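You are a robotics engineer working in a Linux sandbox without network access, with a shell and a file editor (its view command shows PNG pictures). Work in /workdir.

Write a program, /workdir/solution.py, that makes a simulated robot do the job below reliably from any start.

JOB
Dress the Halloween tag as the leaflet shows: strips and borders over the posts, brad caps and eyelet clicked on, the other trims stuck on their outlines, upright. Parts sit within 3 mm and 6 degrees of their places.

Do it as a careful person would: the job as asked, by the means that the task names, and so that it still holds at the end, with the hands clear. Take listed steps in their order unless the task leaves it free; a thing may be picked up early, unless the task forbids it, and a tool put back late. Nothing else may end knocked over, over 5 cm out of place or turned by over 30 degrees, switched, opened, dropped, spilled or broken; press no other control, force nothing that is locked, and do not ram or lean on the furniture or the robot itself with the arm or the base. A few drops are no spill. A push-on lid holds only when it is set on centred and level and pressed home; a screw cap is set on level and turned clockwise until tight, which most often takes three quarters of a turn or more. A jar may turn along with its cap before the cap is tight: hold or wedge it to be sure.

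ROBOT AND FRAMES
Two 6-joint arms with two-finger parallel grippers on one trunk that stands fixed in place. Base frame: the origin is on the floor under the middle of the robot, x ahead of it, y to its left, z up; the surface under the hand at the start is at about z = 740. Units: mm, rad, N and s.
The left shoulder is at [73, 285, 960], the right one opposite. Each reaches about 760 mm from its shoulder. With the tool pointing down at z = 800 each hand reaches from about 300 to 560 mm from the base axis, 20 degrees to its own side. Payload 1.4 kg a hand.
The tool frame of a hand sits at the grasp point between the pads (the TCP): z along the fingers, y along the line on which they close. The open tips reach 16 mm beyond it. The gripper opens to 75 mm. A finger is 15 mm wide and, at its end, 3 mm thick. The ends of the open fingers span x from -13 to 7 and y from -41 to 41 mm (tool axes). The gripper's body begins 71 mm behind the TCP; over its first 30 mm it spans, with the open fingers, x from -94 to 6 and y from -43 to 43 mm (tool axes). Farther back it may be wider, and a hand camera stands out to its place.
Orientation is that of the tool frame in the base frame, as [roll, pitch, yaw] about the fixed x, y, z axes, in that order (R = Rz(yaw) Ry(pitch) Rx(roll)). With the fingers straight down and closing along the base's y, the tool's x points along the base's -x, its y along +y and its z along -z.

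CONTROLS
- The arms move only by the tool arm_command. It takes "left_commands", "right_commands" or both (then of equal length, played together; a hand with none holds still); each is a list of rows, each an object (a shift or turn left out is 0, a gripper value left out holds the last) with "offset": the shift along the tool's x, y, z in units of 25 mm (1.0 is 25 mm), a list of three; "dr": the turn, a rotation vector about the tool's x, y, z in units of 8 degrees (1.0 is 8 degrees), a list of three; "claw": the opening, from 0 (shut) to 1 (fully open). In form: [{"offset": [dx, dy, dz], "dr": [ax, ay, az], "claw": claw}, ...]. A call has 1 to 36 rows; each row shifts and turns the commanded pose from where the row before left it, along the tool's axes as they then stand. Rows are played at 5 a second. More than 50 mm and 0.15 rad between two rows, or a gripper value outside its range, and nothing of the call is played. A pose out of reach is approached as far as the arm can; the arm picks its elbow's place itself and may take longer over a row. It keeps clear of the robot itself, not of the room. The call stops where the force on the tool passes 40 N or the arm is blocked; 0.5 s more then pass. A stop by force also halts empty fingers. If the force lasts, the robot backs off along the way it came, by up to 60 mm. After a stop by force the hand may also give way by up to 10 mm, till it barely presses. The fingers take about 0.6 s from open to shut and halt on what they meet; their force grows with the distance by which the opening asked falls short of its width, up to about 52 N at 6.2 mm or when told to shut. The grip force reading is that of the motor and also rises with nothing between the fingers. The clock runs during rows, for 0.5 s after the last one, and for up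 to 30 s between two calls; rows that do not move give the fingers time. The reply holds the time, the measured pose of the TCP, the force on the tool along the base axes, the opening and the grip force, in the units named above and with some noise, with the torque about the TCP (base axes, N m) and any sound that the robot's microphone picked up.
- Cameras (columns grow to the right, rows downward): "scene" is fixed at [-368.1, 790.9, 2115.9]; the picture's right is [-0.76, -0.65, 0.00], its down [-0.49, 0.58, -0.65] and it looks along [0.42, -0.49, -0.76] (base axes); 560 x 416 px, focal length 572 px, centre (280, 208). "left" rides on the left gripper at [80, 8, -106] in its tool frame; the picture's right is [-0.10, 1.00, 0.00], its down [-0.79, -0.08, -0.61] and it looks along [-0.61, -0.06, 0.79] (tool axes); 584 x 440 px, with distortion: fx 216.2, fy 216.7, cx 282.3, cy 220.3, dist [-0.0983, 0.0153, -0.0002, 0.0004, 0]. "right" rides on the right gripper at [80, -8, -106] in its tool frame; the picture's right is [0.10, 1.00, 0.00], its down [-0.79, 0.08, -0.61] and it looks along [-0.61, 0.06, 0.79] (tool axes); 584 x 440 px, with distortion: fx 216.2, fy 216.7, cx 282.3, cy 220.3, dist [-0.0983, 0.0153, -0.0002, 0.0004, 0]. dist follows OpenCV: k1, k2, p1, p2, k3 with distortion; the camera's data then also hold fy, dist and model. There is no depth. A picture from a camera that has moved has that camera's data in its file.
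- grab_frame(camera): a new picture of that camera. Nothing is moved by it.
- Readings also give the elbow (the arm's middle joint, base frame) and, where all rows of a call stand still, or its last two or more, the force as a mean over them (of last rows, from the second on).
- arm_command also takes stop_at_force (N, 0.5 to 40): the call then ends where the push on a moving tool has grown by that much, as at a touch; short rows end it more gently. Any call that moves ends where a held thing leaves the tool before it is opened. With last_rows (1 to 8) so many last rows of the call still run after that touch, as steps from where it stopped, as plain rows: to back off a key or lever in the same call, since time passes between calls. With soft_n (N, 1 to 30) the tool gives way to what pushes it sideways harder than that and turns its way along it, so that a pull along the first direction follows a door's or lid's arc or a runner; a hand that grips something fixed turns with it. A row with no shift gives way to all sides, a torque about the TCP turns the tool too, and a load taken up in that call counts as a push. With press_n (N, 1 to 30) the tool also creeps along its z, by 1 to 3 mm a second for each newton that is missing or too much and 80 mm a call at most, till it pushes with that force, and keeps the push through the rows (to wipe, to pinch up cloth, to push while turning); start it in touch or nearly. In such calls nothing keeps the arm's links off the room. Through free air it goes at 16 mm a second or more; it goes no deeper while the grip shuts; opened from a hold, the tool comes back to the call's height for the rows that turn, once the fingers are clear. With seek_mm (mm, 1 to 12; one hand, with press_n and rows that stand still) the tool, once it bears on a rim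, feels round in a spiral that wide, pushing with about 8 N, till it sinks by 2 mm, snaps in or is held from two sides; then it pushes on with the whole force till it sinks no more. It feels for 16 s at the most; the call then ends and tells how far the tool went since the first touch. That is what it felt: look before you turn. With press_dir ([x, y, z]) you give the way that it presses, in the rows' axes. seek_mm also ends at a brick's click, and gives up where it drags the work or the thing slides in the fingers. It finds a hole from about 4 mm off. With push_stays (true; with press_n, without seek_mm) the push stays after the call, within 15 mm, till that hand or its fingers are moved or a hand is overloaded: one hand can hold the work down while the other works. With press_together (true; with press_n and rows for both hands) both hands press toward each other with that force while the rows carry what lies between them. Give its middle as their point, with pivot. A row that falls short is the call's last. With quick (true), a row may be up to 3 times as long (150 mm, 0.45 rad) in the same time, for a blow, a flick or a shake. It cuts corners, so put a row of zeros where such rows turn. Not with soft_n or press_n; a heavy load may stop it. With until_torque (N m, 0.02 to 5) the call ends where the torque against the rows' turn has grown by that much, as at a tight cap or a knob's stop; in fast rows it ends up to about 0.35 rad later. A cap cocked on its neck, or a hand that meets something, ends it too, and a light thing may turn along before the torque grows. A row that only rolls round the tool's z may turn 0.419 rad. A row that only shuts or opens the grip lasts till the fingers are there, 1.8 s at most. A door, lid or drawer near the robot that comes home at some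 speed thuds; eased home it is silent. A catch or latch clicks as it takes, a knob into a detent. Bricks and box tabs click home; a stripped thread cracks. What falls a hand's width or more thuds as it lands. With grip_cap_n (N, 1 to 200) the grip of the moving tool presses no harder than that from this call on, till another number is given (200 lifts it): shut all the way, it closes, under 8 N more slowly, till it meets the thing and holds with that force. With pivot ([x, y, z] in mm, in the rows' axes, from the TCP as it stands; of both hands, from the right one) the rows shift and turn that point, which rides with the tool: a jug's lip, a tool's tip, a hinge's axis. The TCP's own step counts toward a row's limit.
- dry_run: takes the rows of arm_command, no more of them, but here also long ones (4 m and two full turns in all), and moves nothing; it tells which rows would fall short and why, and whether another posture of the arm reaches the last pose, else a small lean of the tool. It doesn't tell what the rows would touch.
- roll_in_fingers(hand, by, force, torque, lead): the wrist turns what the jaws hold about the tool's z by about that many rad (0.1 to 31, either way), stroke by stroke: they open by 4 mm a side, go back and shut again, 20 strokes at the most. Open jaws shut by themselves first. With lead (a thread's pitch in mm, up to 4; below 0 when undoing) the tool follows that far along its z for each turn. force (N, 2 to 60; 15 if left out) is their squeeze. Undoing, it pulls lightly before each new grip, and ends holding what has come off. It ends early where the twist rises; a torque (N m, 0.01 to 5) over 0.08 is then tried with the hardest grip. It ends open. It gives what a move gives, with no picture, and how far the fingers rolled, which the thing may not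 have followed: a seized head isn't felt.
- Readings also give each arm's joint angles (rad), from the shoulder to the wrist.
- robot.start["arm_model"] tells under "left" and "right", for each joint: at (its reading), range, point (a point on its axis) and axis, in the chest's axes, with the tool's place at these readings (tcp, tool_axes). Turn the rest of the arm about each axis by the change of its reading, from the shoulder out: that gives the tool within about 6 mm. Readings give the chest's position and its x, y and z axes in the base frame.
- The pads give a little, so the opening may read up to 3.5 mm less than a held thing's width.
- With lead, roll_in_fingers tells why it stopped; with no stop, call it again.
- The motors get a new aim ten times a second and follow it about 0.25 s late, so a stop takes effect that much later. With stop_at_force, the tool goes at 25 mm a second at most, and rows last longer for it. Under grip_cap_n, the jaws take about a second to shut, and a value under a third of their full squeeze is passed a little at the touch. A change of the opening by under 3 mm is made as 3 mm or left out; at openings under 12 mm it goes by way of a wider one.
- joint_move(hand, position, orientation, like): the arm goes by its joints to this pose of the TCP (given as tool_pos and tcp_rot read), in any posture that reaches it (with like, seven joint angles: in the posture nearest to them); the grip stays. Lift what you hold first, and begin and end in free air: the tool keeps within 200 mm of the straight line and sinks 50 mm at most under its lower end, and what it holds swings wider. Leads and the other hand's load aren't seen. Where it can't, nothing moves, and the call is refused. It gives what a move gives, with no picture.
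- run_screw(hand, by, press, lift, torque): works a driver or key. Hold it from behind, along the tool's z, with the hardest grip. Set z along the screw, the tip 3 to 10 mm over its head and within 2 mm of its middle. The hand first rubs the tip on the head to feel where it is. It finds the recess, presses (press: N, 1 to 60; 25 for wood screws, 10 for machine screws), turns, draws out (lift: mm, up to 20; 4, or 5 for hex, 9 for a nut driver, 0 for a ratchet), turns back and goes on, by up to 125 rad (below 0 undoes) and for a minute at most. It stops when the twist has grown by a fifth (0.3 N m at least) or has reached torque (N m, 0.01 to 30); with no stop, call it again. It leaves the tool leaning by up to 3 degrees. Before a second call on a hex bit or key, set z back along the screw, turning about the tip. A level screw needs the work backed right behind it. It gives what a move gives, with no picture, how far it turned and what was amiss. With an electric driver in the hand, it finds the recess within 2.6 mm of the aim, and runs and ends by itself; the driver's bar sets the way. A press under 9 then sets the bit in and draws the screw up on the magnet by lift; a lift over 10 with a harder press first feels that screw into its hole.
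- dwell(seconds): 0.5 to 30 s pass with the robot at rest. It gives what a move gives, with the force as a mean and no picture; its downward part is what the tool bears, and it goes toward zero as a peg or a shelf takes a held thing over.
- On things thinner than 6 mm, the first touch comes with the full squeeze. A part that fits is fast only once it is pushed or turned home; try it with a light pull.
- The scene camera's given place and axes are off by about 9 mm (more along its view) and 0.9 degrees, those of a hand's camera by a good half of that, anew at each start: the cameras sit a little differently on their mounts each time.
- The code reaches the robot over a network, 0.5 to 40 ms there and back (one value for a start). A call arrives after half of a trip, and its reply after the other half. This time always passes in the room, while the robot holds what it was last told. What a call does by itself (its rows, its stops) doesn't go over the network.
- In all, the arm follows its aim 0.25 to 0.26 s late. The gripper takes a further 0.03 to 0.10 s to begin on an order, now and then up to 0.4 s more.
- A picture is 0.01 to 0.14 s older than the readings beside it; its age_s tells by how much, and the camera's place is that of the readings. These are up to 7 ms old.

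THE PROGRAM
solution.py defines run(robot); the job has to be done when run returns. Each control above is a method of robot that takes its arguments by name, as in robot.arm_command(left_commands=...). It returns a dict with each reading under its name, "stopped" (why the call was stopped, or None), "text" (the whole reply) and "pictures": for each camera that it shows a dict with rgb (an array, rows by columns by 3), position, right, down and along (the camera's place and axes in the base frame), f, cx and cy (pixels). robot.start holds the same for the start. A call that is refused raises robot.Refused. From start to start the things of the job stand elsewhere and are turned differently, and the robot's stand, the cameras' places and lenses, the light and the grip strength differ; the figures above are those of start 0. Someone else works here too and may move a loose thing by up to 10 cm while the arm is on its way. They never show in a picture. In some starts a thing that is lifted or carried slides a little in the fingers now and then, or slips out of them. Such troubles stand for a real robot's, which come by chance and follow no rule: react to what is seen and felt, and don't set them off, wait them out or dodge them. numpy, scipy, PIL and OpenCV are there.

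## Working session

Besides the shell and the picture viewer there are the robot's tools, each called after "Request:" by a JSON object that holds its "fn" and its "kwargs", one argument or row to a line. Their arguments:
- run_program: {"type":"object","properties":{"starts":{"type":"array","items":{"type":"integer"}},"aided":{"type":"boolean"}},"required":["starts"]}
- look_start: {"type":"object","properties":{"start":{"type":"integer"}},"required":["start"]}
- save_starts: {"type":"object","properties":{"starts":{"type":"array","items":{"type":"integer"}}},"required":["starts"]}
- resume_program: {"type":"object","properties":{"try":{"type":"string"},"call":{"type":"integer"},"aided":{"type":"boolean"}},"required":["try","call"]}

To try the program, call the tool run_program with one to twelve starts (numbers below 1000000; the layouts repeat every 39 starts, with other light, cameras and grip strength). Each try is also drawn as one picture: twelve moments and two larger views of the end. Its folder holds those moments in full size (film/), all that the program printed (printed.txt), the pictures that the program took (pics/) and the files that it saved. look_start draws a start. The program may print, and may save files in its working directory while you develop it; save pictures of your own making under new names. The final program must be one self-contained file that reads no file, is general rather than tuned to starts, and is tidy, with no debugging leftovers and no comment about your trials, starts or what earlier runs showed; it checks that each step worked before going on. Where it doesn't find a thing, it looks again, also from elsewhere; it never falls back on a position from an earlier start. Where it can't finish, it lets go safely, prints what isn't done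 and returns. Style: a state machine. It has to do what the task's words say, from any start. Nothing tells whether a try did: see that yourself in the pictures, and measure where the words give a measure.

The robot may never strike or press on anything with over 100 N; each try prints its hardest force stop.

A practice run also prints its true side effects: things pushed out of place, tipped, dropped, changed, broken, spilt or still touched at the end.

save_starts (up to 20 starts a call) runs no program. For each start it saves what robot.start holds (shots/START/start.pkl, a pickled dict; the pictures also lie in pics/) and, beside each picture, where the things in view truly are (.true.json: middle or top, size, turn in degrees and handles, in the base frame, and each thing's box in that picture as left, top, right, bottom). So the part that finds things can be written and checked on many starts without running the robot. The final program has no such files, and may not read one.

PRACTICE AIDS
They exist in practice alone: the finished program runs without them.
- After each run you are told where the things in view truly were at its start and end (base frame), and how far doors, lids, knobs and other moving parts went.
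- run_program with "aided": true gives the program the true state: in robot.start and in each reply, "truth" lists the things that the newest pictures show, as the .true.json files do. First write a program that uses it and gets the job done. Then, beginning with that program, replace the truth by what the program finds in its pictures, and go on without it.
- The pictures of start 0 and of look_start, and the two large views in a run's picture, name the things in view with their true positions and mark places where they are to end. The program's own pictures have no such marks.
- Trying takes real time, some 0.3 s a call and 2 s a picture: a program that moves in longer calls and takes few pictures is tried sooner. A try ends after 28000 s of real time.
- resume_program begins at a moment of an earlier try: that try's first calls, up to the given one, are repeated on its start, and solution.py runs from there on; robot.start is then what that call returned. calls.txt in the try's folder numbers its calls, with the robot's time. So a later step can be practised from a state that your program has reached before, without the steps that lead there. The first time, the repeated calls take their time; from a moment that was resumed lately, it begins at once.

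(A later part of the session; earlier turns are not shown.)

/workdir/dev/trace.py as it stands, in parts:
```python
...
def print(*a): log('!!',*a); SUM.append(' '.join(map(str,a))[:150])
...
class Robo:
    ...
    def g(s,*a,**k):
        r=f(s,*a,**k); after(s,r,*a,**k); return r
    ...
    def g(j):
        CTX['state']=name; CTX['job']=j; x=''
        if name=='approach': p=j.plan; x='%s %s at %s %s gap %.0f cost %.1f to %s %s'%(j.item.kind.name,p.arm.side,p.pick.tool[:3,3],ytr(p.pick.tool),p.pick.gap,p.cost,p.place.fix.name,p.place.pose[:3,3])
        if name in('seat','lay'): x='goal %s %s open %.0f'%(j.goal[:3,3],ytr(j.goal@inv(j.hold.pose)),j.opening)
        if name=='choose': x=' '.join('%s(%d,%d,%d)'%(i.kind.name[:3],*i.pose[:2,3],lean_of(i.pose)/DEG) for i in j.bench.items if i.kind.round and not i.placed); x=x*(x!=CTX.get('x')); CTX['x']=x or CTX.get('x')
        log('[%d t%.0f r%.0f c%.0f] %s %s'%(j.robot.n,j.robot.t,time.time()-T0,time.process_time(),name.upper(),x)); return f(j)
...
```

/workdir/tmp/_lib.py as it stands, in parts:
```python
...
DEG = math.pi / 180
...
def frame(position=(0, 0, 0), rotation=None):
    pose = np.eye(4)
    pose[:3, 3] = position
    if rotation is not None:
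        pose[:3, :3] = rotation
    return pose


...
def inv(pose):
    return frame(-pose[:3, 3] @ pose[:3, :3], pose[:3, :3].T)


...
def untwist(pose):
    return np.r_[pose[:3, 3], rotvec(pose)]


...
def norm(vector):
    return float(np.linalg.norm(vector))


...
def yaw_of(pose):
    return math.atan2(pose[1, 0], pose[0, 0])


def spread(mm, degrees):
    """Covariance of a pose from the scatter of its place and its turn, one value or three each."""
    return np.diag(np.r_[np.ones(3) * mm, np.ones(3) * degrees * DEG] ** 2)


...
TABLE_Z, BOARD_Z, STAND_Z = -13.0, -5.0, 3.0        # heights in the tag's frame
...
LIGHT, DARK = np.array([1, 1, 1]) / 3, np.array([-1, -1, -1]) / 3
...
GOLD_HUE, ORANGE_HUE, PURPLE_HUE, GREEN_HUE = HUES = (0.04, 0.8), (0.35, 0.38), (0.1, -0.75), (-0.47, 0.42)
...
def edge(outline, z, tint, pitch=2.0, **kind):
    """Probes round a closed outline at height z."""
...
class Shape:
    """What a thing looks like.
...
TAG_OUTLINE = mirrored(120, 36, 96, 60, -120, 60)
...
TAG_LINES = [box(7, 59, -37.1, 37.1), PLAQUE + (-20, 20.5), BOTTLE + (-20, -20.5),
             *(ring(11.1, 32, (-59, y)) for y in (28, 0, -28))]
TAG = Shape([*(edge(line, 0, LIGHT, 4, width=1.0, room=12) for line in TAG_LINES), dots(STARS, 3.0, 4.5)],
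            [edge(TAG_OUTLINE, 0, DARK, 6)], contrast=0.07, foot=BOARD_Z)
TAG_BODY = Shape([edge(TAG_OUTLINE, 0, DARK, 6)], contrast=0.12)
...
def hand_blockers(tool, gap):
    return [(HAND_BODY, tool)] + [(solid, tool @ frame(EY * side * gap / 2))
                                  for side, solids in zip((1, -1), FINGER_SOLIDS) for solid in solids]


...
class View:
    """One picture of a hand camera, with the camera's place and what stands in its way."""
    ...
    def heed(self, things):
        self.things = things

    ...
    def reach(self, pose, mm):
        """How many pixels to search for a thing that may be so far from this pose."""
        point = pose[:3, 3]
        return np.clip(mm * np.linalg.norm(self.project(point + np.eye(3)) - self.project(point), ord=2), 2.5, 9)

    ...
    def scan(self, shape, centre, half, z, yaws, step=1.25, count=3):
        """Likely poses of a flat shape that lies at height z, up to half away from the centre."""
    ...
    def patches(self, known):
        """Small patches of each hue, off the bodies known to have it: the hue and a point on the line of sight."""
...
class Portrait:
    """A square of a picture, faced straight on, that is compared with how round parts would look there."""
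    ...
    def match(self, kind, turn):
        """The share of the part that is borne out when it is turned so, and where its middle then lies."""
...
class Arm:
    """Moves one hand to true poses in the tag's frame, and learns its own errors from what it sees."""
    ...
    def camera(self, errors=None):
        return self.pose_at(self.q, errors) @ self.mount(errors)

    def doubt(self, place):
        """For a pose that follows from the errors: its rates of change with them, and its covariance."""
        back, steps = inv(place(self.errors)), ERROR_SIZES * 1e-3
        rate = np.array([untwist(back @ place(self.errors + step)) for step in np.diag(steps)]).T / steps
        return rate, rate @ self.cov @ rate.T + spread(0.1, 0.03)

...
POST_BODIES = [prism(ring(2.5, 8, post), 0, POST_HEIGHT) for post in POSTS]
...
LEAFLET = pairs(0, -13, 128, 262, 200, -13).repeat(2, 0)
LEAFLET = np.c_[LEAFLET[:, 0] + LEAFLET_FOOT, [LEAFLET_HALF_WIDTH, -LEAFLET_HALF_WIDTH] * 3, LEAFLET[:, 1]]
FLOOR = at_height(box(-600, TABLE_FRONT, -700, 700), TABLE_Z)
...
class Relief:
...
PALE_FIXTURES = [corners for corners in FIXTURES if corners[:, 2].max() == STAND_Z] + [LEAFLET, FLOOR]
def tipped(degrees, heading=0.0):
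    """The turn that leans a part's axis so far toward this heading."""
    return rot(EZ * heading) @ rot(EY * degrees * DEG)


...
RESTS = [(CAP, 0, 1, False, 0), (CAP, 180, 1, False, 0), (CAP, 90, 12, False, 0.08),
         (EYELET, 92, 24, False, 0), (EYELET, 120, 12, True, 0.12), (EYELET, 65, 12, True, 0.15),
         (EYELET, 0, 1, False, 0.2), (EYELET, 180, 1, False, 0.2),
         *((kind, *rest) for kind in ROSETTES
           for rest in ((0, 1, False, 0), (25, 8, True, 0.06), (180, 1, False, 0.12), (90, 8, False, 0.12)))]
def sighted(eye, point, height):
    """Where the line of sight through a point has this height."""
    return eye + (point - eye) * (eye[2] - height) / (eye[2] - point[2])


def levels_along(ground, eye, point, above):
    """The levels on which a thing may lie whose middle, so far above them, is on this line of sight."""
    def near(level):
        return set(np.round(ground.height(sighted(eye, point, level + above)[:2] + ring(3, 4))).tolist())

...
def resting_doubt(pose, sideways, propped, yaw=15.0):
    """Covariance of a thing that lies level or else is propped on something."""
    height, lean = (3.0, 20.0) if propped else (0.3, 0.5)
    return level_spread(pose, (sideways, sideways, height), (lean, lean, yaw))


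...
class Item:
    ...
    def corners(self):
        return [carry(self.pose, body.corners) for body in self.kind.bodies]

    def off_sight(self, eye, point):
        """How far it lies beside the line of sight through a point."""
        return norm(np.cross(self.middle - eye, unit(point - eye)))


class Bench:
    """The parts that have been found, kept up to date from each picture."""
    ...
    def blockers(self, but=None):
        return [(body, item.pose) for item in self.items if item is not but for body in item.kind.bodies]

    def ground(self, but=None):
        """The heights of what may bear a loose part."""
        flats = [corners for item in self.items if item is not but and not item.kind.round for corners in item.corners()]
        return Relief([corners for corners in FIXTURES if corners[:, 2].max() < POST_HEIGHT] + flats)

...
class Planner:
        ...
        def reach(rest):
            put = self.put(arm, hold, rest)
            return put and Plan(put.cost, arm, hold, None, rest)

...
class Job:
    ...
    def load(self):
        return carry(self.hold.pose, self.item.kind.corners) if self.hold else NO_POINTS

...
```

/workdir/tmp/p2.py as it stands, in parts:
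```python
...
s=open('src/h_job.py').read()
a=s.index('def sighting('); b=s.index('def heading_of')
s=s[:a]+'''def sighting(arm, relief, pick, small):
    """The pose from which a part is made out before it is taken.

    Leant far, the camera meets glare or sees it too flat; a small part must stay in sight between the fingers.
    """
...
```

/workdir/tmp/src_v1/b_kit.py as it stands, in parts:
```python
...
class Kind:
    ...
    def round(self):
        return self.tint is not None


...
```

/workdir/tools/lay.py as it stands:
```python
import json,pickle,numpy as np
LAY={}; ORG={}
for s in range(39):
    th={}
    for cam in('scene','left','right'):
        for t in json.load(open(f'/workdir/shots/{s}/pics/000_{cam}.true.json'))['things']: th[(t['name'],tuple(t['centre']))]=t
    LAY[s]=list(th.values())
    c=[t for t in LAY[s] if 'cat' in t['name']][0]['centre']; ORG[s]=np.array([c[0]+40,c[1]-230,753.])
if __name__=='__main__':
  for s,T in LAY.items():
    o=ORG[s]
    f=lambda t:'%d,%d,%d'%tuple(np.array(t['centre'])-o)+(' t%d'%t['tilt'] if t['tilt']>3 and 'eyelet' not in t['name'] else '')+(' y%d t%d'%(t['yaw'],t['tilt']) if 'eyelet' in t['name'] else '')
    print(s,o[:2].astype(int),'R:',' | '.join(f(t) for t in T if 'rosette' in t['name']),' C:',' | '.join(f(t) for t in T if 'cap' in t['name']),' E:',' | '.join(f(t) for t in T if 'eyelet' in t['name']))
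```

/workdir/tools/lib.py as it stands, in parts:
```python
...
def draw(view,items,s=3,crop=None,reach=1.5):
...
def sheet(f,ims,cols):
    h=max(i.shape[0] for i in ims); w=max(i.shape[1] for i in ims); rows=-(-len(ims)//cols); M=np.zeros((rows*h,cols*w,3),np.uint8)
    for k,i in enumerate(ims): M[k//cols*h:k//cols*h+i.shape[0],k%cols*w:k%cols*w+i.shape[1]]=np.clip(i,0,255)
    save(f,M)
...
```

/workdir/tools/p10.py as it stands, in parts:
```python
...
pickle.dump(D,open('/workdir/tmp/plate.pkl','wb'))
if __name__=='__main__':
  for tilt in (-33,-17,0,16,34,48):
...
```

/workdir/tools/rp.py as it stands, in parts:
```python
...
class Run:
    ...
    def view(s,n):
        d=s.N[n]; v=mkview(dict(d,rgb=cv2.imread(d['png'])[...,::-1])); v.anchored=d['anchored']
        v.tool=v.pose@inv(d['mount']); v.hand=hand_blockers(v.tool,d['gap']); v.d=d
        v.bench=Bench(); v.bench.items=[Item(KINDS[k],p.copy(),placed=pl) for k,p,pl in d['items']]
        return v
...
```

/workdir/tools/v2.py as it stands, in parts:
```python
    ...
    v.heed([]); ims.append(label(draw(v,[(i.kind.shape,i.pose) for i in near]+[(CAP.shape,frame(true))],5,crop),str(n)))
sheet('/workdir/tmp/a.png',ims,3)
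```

```bash
cd /workdir/tools && cat > d1.py <<'EOF'
from rp import *
def why(run,n,near,hue=GOLD_HUE):
    R=Run(run); v=R.view(n); B=v.bench; eye=v.pose[:3,3]; ground=B.ground()
    known = {h: [c for item in B.items if item.kind.hue == h and (item.placed or not item.kind.round) for c in item.corners()] + [LEAFLET, FLOOR] + POST_BODIES * (h == GOLD_HUE) for h in HUES}
    v.heed([]); P=[(h,p) for h,p in v.patches(known) if h==hue]
    print(run,n,'anch',v.anchored,'board hue',v.board_hue,'patches',[sighted(eye,p,near[2]).round(0) for h,p in P])
    for h,point in P:
        if norm(sighted(eye,point,near[2])-near)>25: continue
        old=[i for i in B.items if i.kind.round and i.kind.hue==hue and i.off_sight(eye,point)<12]; v.heed(B.blockers(but=old[0] if old else None))
        pale = PALE_FIXTURES + [corners for item in B.items if not item.kind.round for corners in item.corners()]
        for level in levels_along(ground, eye, point, 7):
            portrait = Portrait(v, sighted(eye, point, level + 7), hue, pale); print(' level',level,'seen',portrait.share_seen,'old',len(old))
            for kind, lean, count, propped, handicap in RESTS:
                if kind.hue == hue:
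                    turns = [tipped(lean, 2 * math.pi * k / count) for k in range(count)]
                    share, middle, turn = max(((*portrait.match(kind, turn), turn) for turn in turns), key=first)
                    middle = sighted(eye, middle, level + ((kind.middle - kind.corners) @ turn[2]).max()); guess=frame(middle - turn @ kind.middle, turn)
                    fit = v.fit(kind.shape, guess, resting_doubt(guess, 2.0, propped), v.reach(guess, 2.0))
                    print('   %s %d merit %.2f fit %.2f/%d total %.2f'%(kind.name,lean,share-handicap,fit.score,fit.count,share-handicap+.5*fit.score),middle)
    return v
if __name__=='__main__':
    why('046_start485',43,np.array([54,-401,-7])); why('046_start485',46,np.array([54,-401,-7]))
    why('046_start485',138,np.array([90,0,9])); why('046_start485',141,np.array([90,0,9]))
EOF
python d1.py; cat > d2.py <<'EOF'
from rp import *
class Rb:
    def __init__(s,n): s.start=pickle.load(open(f'/workdir/shots/{n}/start.pkl','rb'))
R=Run('046_start473')
for n in (1,8,11,14):
    v=R.view(n); d=v.d; arm=Arm(Rb(0),'left'); arm.q=d['q']; arm.errors=d['errors']; arm.from_base=d['from_base']; arm.given_mount=d['given_mount']
    v.heed(v.bench.blockers()); doubt=arm.doubt(lambda e:inv(arm.camera(e)))[1]
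    for pose in v.scan(TAG_BODY,np.zeros(2),200,0,np.arange(-15,16,3)*DEG,3.0):
        f=v.fit(TAG_BODY,pose,spread(15,4),10); g=v.fit(TAG,np.eye(4),doubt,4,f.pose)
        print(n,pose[:3,3],round(yaw_of(pose)/DEG),'| %.2f/%d'%(f.score,f.count),untwist(f.pose)*(1,1,1,57,57,57),'| %.2f/%d'%(g.score,g.count),untwist(g.pose)*(1,1,1,57,57,57))
EOF
python d2.py
```

```text
046_start485 43 anch False board hue [0.32 0.42] patches [array([  19., -266.,   -7.]), array([  37., -389.,   -7.])]
 level -13.0 seen 0.8458049886621315 old 0
   brad cap 0 merit 0.74 fit 1.00/18 total 1.24 [  40.34 -389.28   -7.  ]
   brad cap 180 merit 0.73 fit 0.59/23 total 1.03 [  36.84 -389.88   -7.  ]
   brad cap 90 merit 0.69 fit 0.70/16 total 1.03 [  34.61 -387.88   -5.2 ]
   eyelet 92 merit 0.47 fit 0.17/8 total 0.55 [  34.62 -389.51   -3.87]
   eyelet 120 merit 0.42 fit 0.23/12 total 0.53 [  25.87 -392.66    4.77]
   eyelet 65 merit 0.31 fit 0.20/11 total 0.41 [  33.07 -390.58   -3.33]
   eyelet 0 merit -0.30 fit 0.17/8 total -0.21 [  37.82 -390.56   -4.5 ]
   eyelet 180 merit -0.10 fit 0.14/8 total -0.03 [  22.52 -393.25    8.  ]
046_start485 46 anch True board hue [0.31 0.39] patches [array([-138., -244.,   -7.]), array([-133.,  323.,   -7.]), array([-109., -389.,   -7.]), array([ -88., -156.,   -7.]), array([ -61., -220.,   -7.]), array([  23., -262.,   -7.]), array([  53., -400.,   -7.])]
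 level -13.0 seen 0.9047619047619048 old 0
   brad cap 0 merit 1.07 fit 1.00/21 total 1.57 [  53.98 -398.66   -7.  ]
   brad cap 180 merit 0.84 fit 0.59/22 total 1.13 [  51.74 -401.32   -7.  ]
   brad cap 90 merit 0.97 fit 0.95/21 total 1.45 [  49.73 -403.5    -5.2 ]
   eyelet 92 merit 0.96 fit 0.33/14 total 1.13 [  49.6  -402.3    -3.87]
   eyelet 120 merit 0.96 fit 0.23/12 total 1.07 [  44.03 -409.19    4.77]
   eyelet 65 merit 0.63 fit 0.35/17 total 0.81 [  49.21 -402.7    -3.33]
   eyelet 0 merit -0.14 fit 0.23/10 total -0.03 [  50.77 -400.96   -4.5 ]
   eyelet 180 merit 0.34 fit 0.19/10 total 0.43 [  41.14 -411.16    8.  ]
046_start485 138 anch True board hue [0.31 0.48] patches [array([92.,  1.,  9.])]
 level 0.0 seen 0.6961451247165533 old 1
   brad cap 0 merit 0.71 fit 0.93/14 total 1.17 [94.29 -0.1   6.  ]
   brad cap 180 merit 0.38 fit 0.45/13 total 0.61 [86.86 -0.09  6.  ]
   brad cap 90 merit 0.64 fit 0.56/15 total 0.92 [94.12 -0.09  7.8 ]
   eyelet 92 merit 0.71 fit 0.59/26 total 1.01 [90.56  0.29  9.13]
   eyelet 120 merit 0.58 fit 0.33/15 total 0.75 [85.41  0.82 17.77]
   eyelet 65 merit 0.52 fit 0.51/25 total 0.77 [88.44  0.52  9.67]
   eyelet 0 merit -0.41 fit 0.13/6 total -0.35 [96.6   0.45  8.5 ]
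   eyelet 180 merit 0.53 fit 0.20/8 total 0.63 [82.67  1.1  21.  ]
046_start485 141 anch True board hue [0.32 0.48] patches [array([  46., -348.,    9.]), array([93., -3.,  9.])]
 level 0.0 seen 0.7233560090702947 old 0
   brad cap 0 merit 0.69 fit 0.62/8 total 1.00 [95.35 -3.64  6.  ]
   brad cap 180 merit 0.33 fit 0.40/12 total 0.53 [92.7  -1.81  6.  ]
   brad cap 90 merit 0.61 fit 0.69/9 total 0.95 [91.84 -0.22  7.8 ]
   eyelet 92 merit 0.72 fit 0.72/23 total 1.08 [91.31 -0.78  9.13]
   eyelet 120 merit 0.59 fit 0.32/14 total 0.75 [85.06  3.74 17.77]
   eyelet 65 merit 0.50 fit 0.46/17 total 0.73 [89.64 -0.55  9.67]
   eyelet 0 merit -0.45 fit 0.15/5 total -0.38 [94.39 -2.92  8.5 ]
   eyelet 180 merit 0.52 fit 0.32/11 total 0.69 [82.33  4.84 21.  ]
1 [72. 99.  0.] -3 | 0.43/42 [66.06 99.04 -0.81 -1.1  -1.73 -1.38] | 0.28/145 [66.71 99.68  2.59 -2.03 -0.43 -1.08]
1 [ 78. 198.   0.] -3 | 0.66/50 [ 66.33 197.52  30.11   0.87  -2.2   -2.04] | 0.17/64 [ 67.46 197.71  29.91   0.74  -2.02  -1.93]
1 [69. 42.  0.] -3 | 0.83/76 [50.62 43.33 18.8  -0.34  2.84 -2.58] | 0.43/251 [56.61 42.46 10.95 -1.08  1.05 -3.02]
8 [78. 36.  0.] -6 | 0.63/71 [60.67 45.89 14.61 -1.78  2.72 -6.35] | 0.36/231 [57.85 45.76 16.74 -0.12  2.41 -6.49]
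8 [ 72. -21.   0.] -9 | 0.59/44 [ 75.56 -15.85  -3.42   0.55  -0.41  -5.66] | 0.25/114 [68.77 -8.82  2.81 -0.65  0.49 -6.43]
8 [ 0. 42.  0.] -6 | 0.76/78 [-24.98  47.99   8.82  -0.09  -4.28  -1.97] | 0.35/213 [-23.07  46.01   5.08  -0.61  -4.    -2.17]
11 [ 66. 201.   0.] -6 | 0.23/21 [ 74.99 201.49 -10.64  -1.4    0.33  -8.57] | 0.09/46 [ 71.52 201.11  -7.04   2.8   -0.9   -8.51]
11 [60. 99.  0.] -6 | 0.53/40 [59.74 96.9  -1.1  -2.16  0.38 -2.68] | 0.20/85 [61.45 96.78 -2.77  0.04 -0.57 -2.48]
11 [-27.  51.   0.] -9 | 0.73/56 [-25.55  50.28  -0.93  -2.13  -5.    -1.5 ] | 0.36/163 [-25.5   45.78  -4.2   -0.66  -4.64  -1.9 ]
14 [78. 33.  0.] 0 | 0.74/75 [58.86 34.   10.41  1.38 -0.82 -2.56] | 0.38/239 [57.68 35.08 11.65 -0.44 -0.42 -2.15]
14 [ 75. -24.   0.] -3 | 0.45/50 [ 67.82 -23.39   5.57   0.42   0.72  -3.77] | 0.21/124 [ 64.93 -22.67   6.89  -0.1    0.46  -3.85]
14 [63. 33.  0.] 0 | 0.74/75 [58.57 33.96 10.71  1.4  -0.81 -2.57] | 0.38/240 [57.68 35.08 11.65 -0.46 -0.42 -2.15]
```

```bash
cd /workdir/tools && grep -m12 "look #" ../runs/046_start473/trace.txt | cut -c1-120;  grep "look #.* l " ../runs/046_start473/trace.txt | sed -n 5,10p | cut -c1-120; grep -c "cannot make" ../runs/04[26]*/trace.txt | grep -v ":0"; cat > d2.py <<'EOF'
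from rp import *
class Rb:
    def __init__(s,n): s.start=pickle.load(open(f'/workdir/shots/{n}/start.pkl','rb'))
R=Run('046_start473'); ims=[]
LINES=Shape([*(edge(line, 0, LIGHT, 4, width=1.0, room=12) for line in TAG_LINES)],[edge(TAG_OUTLINE, 0, DARK, 6)], contrast=0.07, foot=BOARD_Z)
for n in (1,8,11,14):
    v=R.view(n); d=v.d; arm=Arm(Rb(0),'left'); arm.q=d['q']; arm.errors=d['errors']; arm.from_base=d['from_base']; arm.given_mount=d['given_mount']
    v.heed(v.bench.blockers()); doubt=arm.doubt(lambda e:inv(arm.camera(e)))[1]; best=[]
    for pose in v.scan(TAG_BODY,np.zeros(2),200,0,np.arange(-15,16,3)*DEG,3.0):
        f=v.fit(TAG_BODY,pose,spread(15,4),10); g=v.fit(TAG,np.eye(4),doubt,4,f.pose)
        l=v.fit(LINES,np.eye(4),doubt,6,f.pose); h=v.fit(TAG,np.eye(4),doubt,3,l.pose); best.append((h.count,h))
        print(n,'| %.2f/%d'%(g.score,g.count),untwist(g.pose)*(1,1,1,57,57,57),'| L %.2f/%d'%(l.score,l.count),'| %.2f/%d'%(h.score,h.count),untwist(h.pose)*(1,1,1,57,57,57))
    ims.append(draw(v,[(TAG,max(best,key=first)[1].pose)],4,(180,160)))
sheet('/workdir/tmp/a.png',ims,2)
EOF
python d2.py
```

```text
   look #1 l tag=None tool [-163.2  115.6  209.9] 0/1/0
   look #8 l tag=None tool [-125.3  120.   165.1] -25/10/0
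   look #11 l tag=None tool [-85.8 169.4 146.6] -60/10/0
   look #14 l tag=None tool [-125.3   11.   165.5] 0/10/0
   look #16 r tag=0.73/172 d[-22.8 -60.5   2. ] tool [-229.1 -460.8  211.3] -21/13/0
   look #21 r tag=0.86/289 d[14.9 -6.8 -5.8] tool [ -71.6 -188.9  133. ] 9/-5/1
   look #24 r tag=0.79/192 d[-2.6 -0.8  0.7] tool [-102.1 -170.6   81.6] 85/5/0
   look #27 r tag=0.87/383 d[-1.  -0.6 -0.7] tool [ -9.2 -46.9  53.8] 60/20/0
   look #31 r tag=0.88/372 d[-0.2 -0.3 -0.5] tool [-27.7 -47.7  55.2] 0/15/0
   look #34 r tag=None tool [ -90.1 -163.9   55.9] 35/-10/-15
   look #39 l tag=0.90/299 d[ 8.   2.9 -2.4] tool [-61.  152.8 137.2] -7/-9/-3
   look #42 l tag=0.82/225 d[-0.3  1.5 -3.1] tool [-99.5 170.9  78.2] -85/5/0
   look #39 l tag=0.90/299 d[ 8.   2.9 -2.4] tool [-61.  152.8 137.2] -7/-9/-3
   look #42 l tag=0.82/225 d[-0.3  1.5 -3.1] tool [-99.5 170.9  78.2] -85/5/0
   look #45 l tag=0.89/414 d[-2.4  0.9 -1.7] tool [-3.2 30.7 53.9] -60/20/0
   look #48 l tag=0.90/385 d[-0.5 -0.4 -0.7] tool [-20.1  30.2  54.7] 0/15/0
   look #51 l tag=0.90/384 d[-1.   0.8 -0.8] tool [-40.2  10.3  54.9] -35/-10/15
   look #54 l tag=0.70/157 d[-0.1 -1.7  0.9] tool [-129.2   82.6   36.5] -30/16/0
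../runs/042_start495/trace.txt:1
../runs/046_start473/trace.txt:1
1 | 0.28/145 [66.71 99.68  2.59 -2.03 -0.43 -1.08] | L 0.34/83 | 0.27/143 [66.78 99.63  2.55 -1.94 -0.42 -1.1 ]
1 | 0.17/64 [ 67.46 197.71  29.91   0.74  -2.02  -1.93] | L 0.34/57 | 0.17/64 [ 67.36 197.7   30.     0.7   -2.02  -1.93]
1 | 0.43/251 [56.61 42.46 10.95 -1.08  1.05 -3.02] | L 0.54/143 | 0.43/251 [56.53 42.46 11.03 -1.06  1.07 -3.03]
8 | 0.36/231 [57.85 45.76 16.74 -0.12  2.41 -6.49] | L 0.48/124 | 0.38/234 [58.82 42.47  8.92 -1.04 -0.44 -3.22]
8 | 0.25/114 [68.77 -8.82  2.81 -0.65  0.49 -6.43] | L 0.33/88 | 0.25/154 [45.58  5.14 16.32 -0.19  0.16 -5.68]
8 | 0.35/213 [-23.07  46.01   5.08  -0.61  -4.    -2.17] | L 0.43/107 | 0.34/210 [-22.97  45.94   5.03  -0.42  -4.05  -2.11]
11 | 0.09/46 [ 71.52 201.11  -7.04   2.8   -0.9   -8.51] | L 0.15/33 | 0.09/43 [ 70.22 201.    -6.34   4.11  -0.91  -8.53]
11 | 0.20/85 [61.45 96.78 -2.77  0.04 -0.57 -2.48] | L 0.32/54 | 0.21/89 [61.69 96.6  -3.21  0.21 -0.67 -2.42]
11 | 0.36/163 [-25.5   45.78  -4.2   -0.66  -4.64  -1.9 ] | L 0.47/92 | 0.35/161 [-25.48  45.86  -4.1   -0.62  -4.66  -1.88]
14 | 0.38/239 [57.68 35.08 11.65 -0.44 -0.42 -2.15] | L 0.48/130 | 0.38/241 [57.7  35.06 11.61 -0.48 -0.41 -2.17]
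14 | 0.21/124 [ 64.93 -22.67   6.89  -0.1    0.46  -3.85] | L 0.26/73 | 0.19/121 [ 64.55 -22.83   7.62   0.31   0.48  -3.77]
14 | 0.38/240 [57.68 35.08 11.65 -0.46 -0.42 -2.15] | L 0.47/127 | 0.38/241 [57.71 35.06 11.6  -0.48 -0.42 -2.17]
```

View /workdir/tmp/a.png

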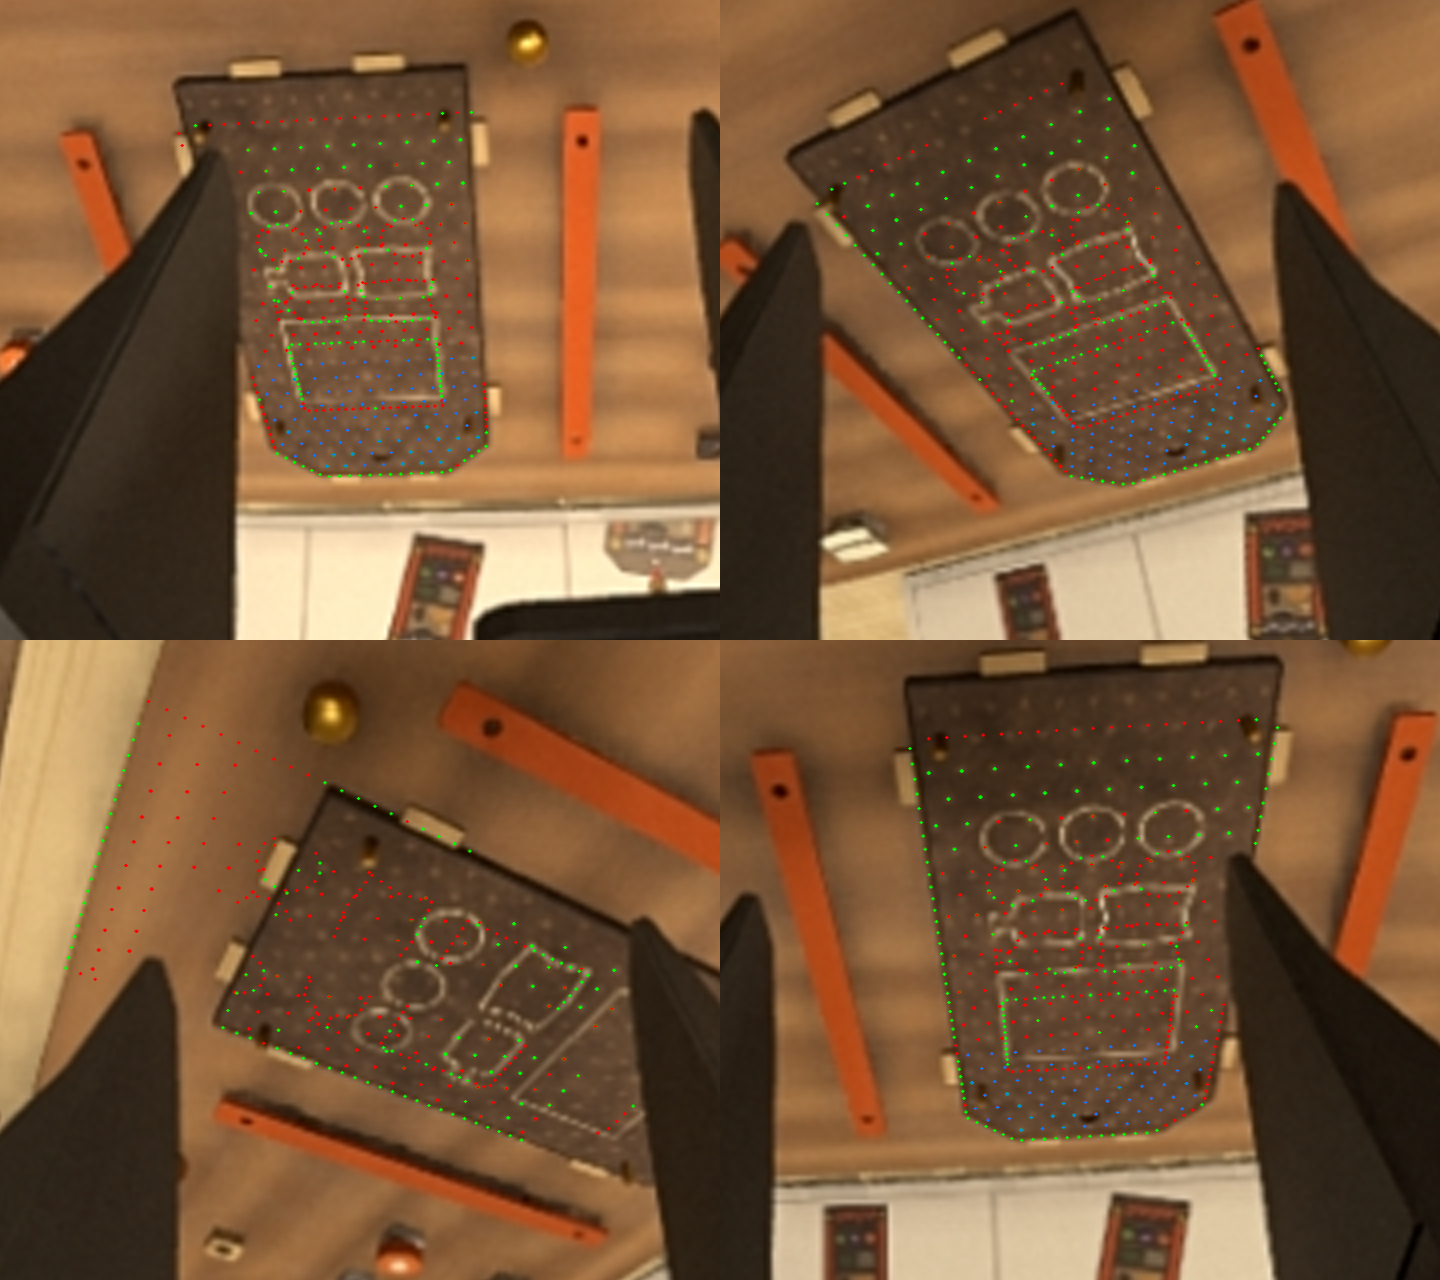

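```bash
cd /workdir/tools && cat > d3.py <<'EOF'
from rp import *
class Rb:
    def __init__(s,n): s.start=pickle.load(open(f'/workdir/shots/{n}/start.pkl','rb'))
from lay import ORG
def tryit(v,doubt,levels):
    starts=[v.fit(TAG_BODY,pose,spread(15,4),10).pose for z in levels for pose in v.scan(TAG_BODY,np.zeros(2),200,z,np.arange(-15,16,3)*DEG,3.0)]
    return max((v.fit(TAG,np.eye(4),doubt,4,s) for s in [None]+starts),key=lambda f:f.count)
cases=[]
for r in sorted(glob.glob('/workdir/runs/04[26]_start*')):
    R=Run(r.split('/')[-1])
    for n in sorted(R.N)[:4]:
        d=R.N[n]
        if d['anchored']: break
        v=R.view(n); arm=Arm(Rb(0),d['side']); arm.q=d['q']; arm.errors=d['errors']; arm.from_base=d['from_base']; arm.given_mount=d['given_mount']; cases.append((r[-12:]+'#%d'%n,v,arm))
for n in range(39):
    rb=Rb(n); arm=Arm(rb,'left'); v=View(rb.start['pictures']['left']); v.pose=arm.camera(); v.hand=hand_blockers(arm.pose,arm.gap); v.bench=Bench(); cases.append((str(n),v,arm))
for name,v,arm in cases:
    v.heed(v.bench.blockers()); doubt=arm.doubt(lambda e:inv(arm.camera(e)))[1]; t=time.time()
    a=tryit(v,doubt,(0,)); t=time.time(); b=tryit(v,doubt,(0,22,-22))
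    if a.score<.56 or a.count<150 or b.count!=a.count: print(name,'%.2f/%d  %.2f/%d  t%.1f'%(a.score,a.count,b.score,b.count,time.time()-t),untwist(b.pose)*(1,1,1,57,57,57))
EOF
python d3.py
```

```text
042_start473#1 0.43/251  0.84/519  t0.6 [37.35 44.01 14.68  0.43 -4.35 -2.25]
046_start473#1 0.43/251  0.83/509  t0.5 [37.23 44.2  14.7   0.44 -4.34 -2.22]
046_start473#8 0.36/231  0.85/570  t0.6 [36.41 45.78 14.99  0.67 -4.65 -1.76]
046_start473#11 0.27/173  0.83/409  t0.6 [34.17 50.88  9.59  1.43 -4.52 -1.76]
046_start473#14 0.38/240  0.87/577  t0.7 [35.91 36.16 16.49 -0.43 -4.58 -2.  ]
1 0.79/413  0.79/414  t0.5 [ 24.34 -46.07   0.86  -0.62   0.35   0.31]
3 0.32/101  0.33/105  t0.5 [  59.61 -144.95  -10.49   -3.29    1.33    2.64]
5 0.82/531  0.82/533  t0.6 [40.17 43.83 14.02  0.71 -4.33 -2.42]
10 0.87/440  0.87/441  t0.6 [-42.19 -99.36  -5.77  -0.88   3.48  -2.59]
12 0.64/403  0.64/404  t0.6 [69.   68.48 -5.98  0.04  1.94  2.61]
20 0.79/485  0.79/486  t0.5 [ 87.75 107.6   14.85  -0.92  -2.8    2.85]
21 0.79/516  0.79/517  t0.6 [-24.43 -76.67  -5.75   1.81   1.39   1.23]
28 0.88/608  0.88/609  t0.7 [-28.48 -47.91   0.87  -0.36   1.05  -1.35]
30 0.70/406  0.70/407  t0.6 [20.01 -2.89  1.01 -2.07  1.04  0.17]
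35 0.77/506  0.77/507  t0.5 [22.38  5.17  0.09 -0.68  0.91  0.8 ]
36 0.90/608  0.90/609  t0.5 [-8.59 93.56 12.3  -0.48 -5.51 -2.24]
```

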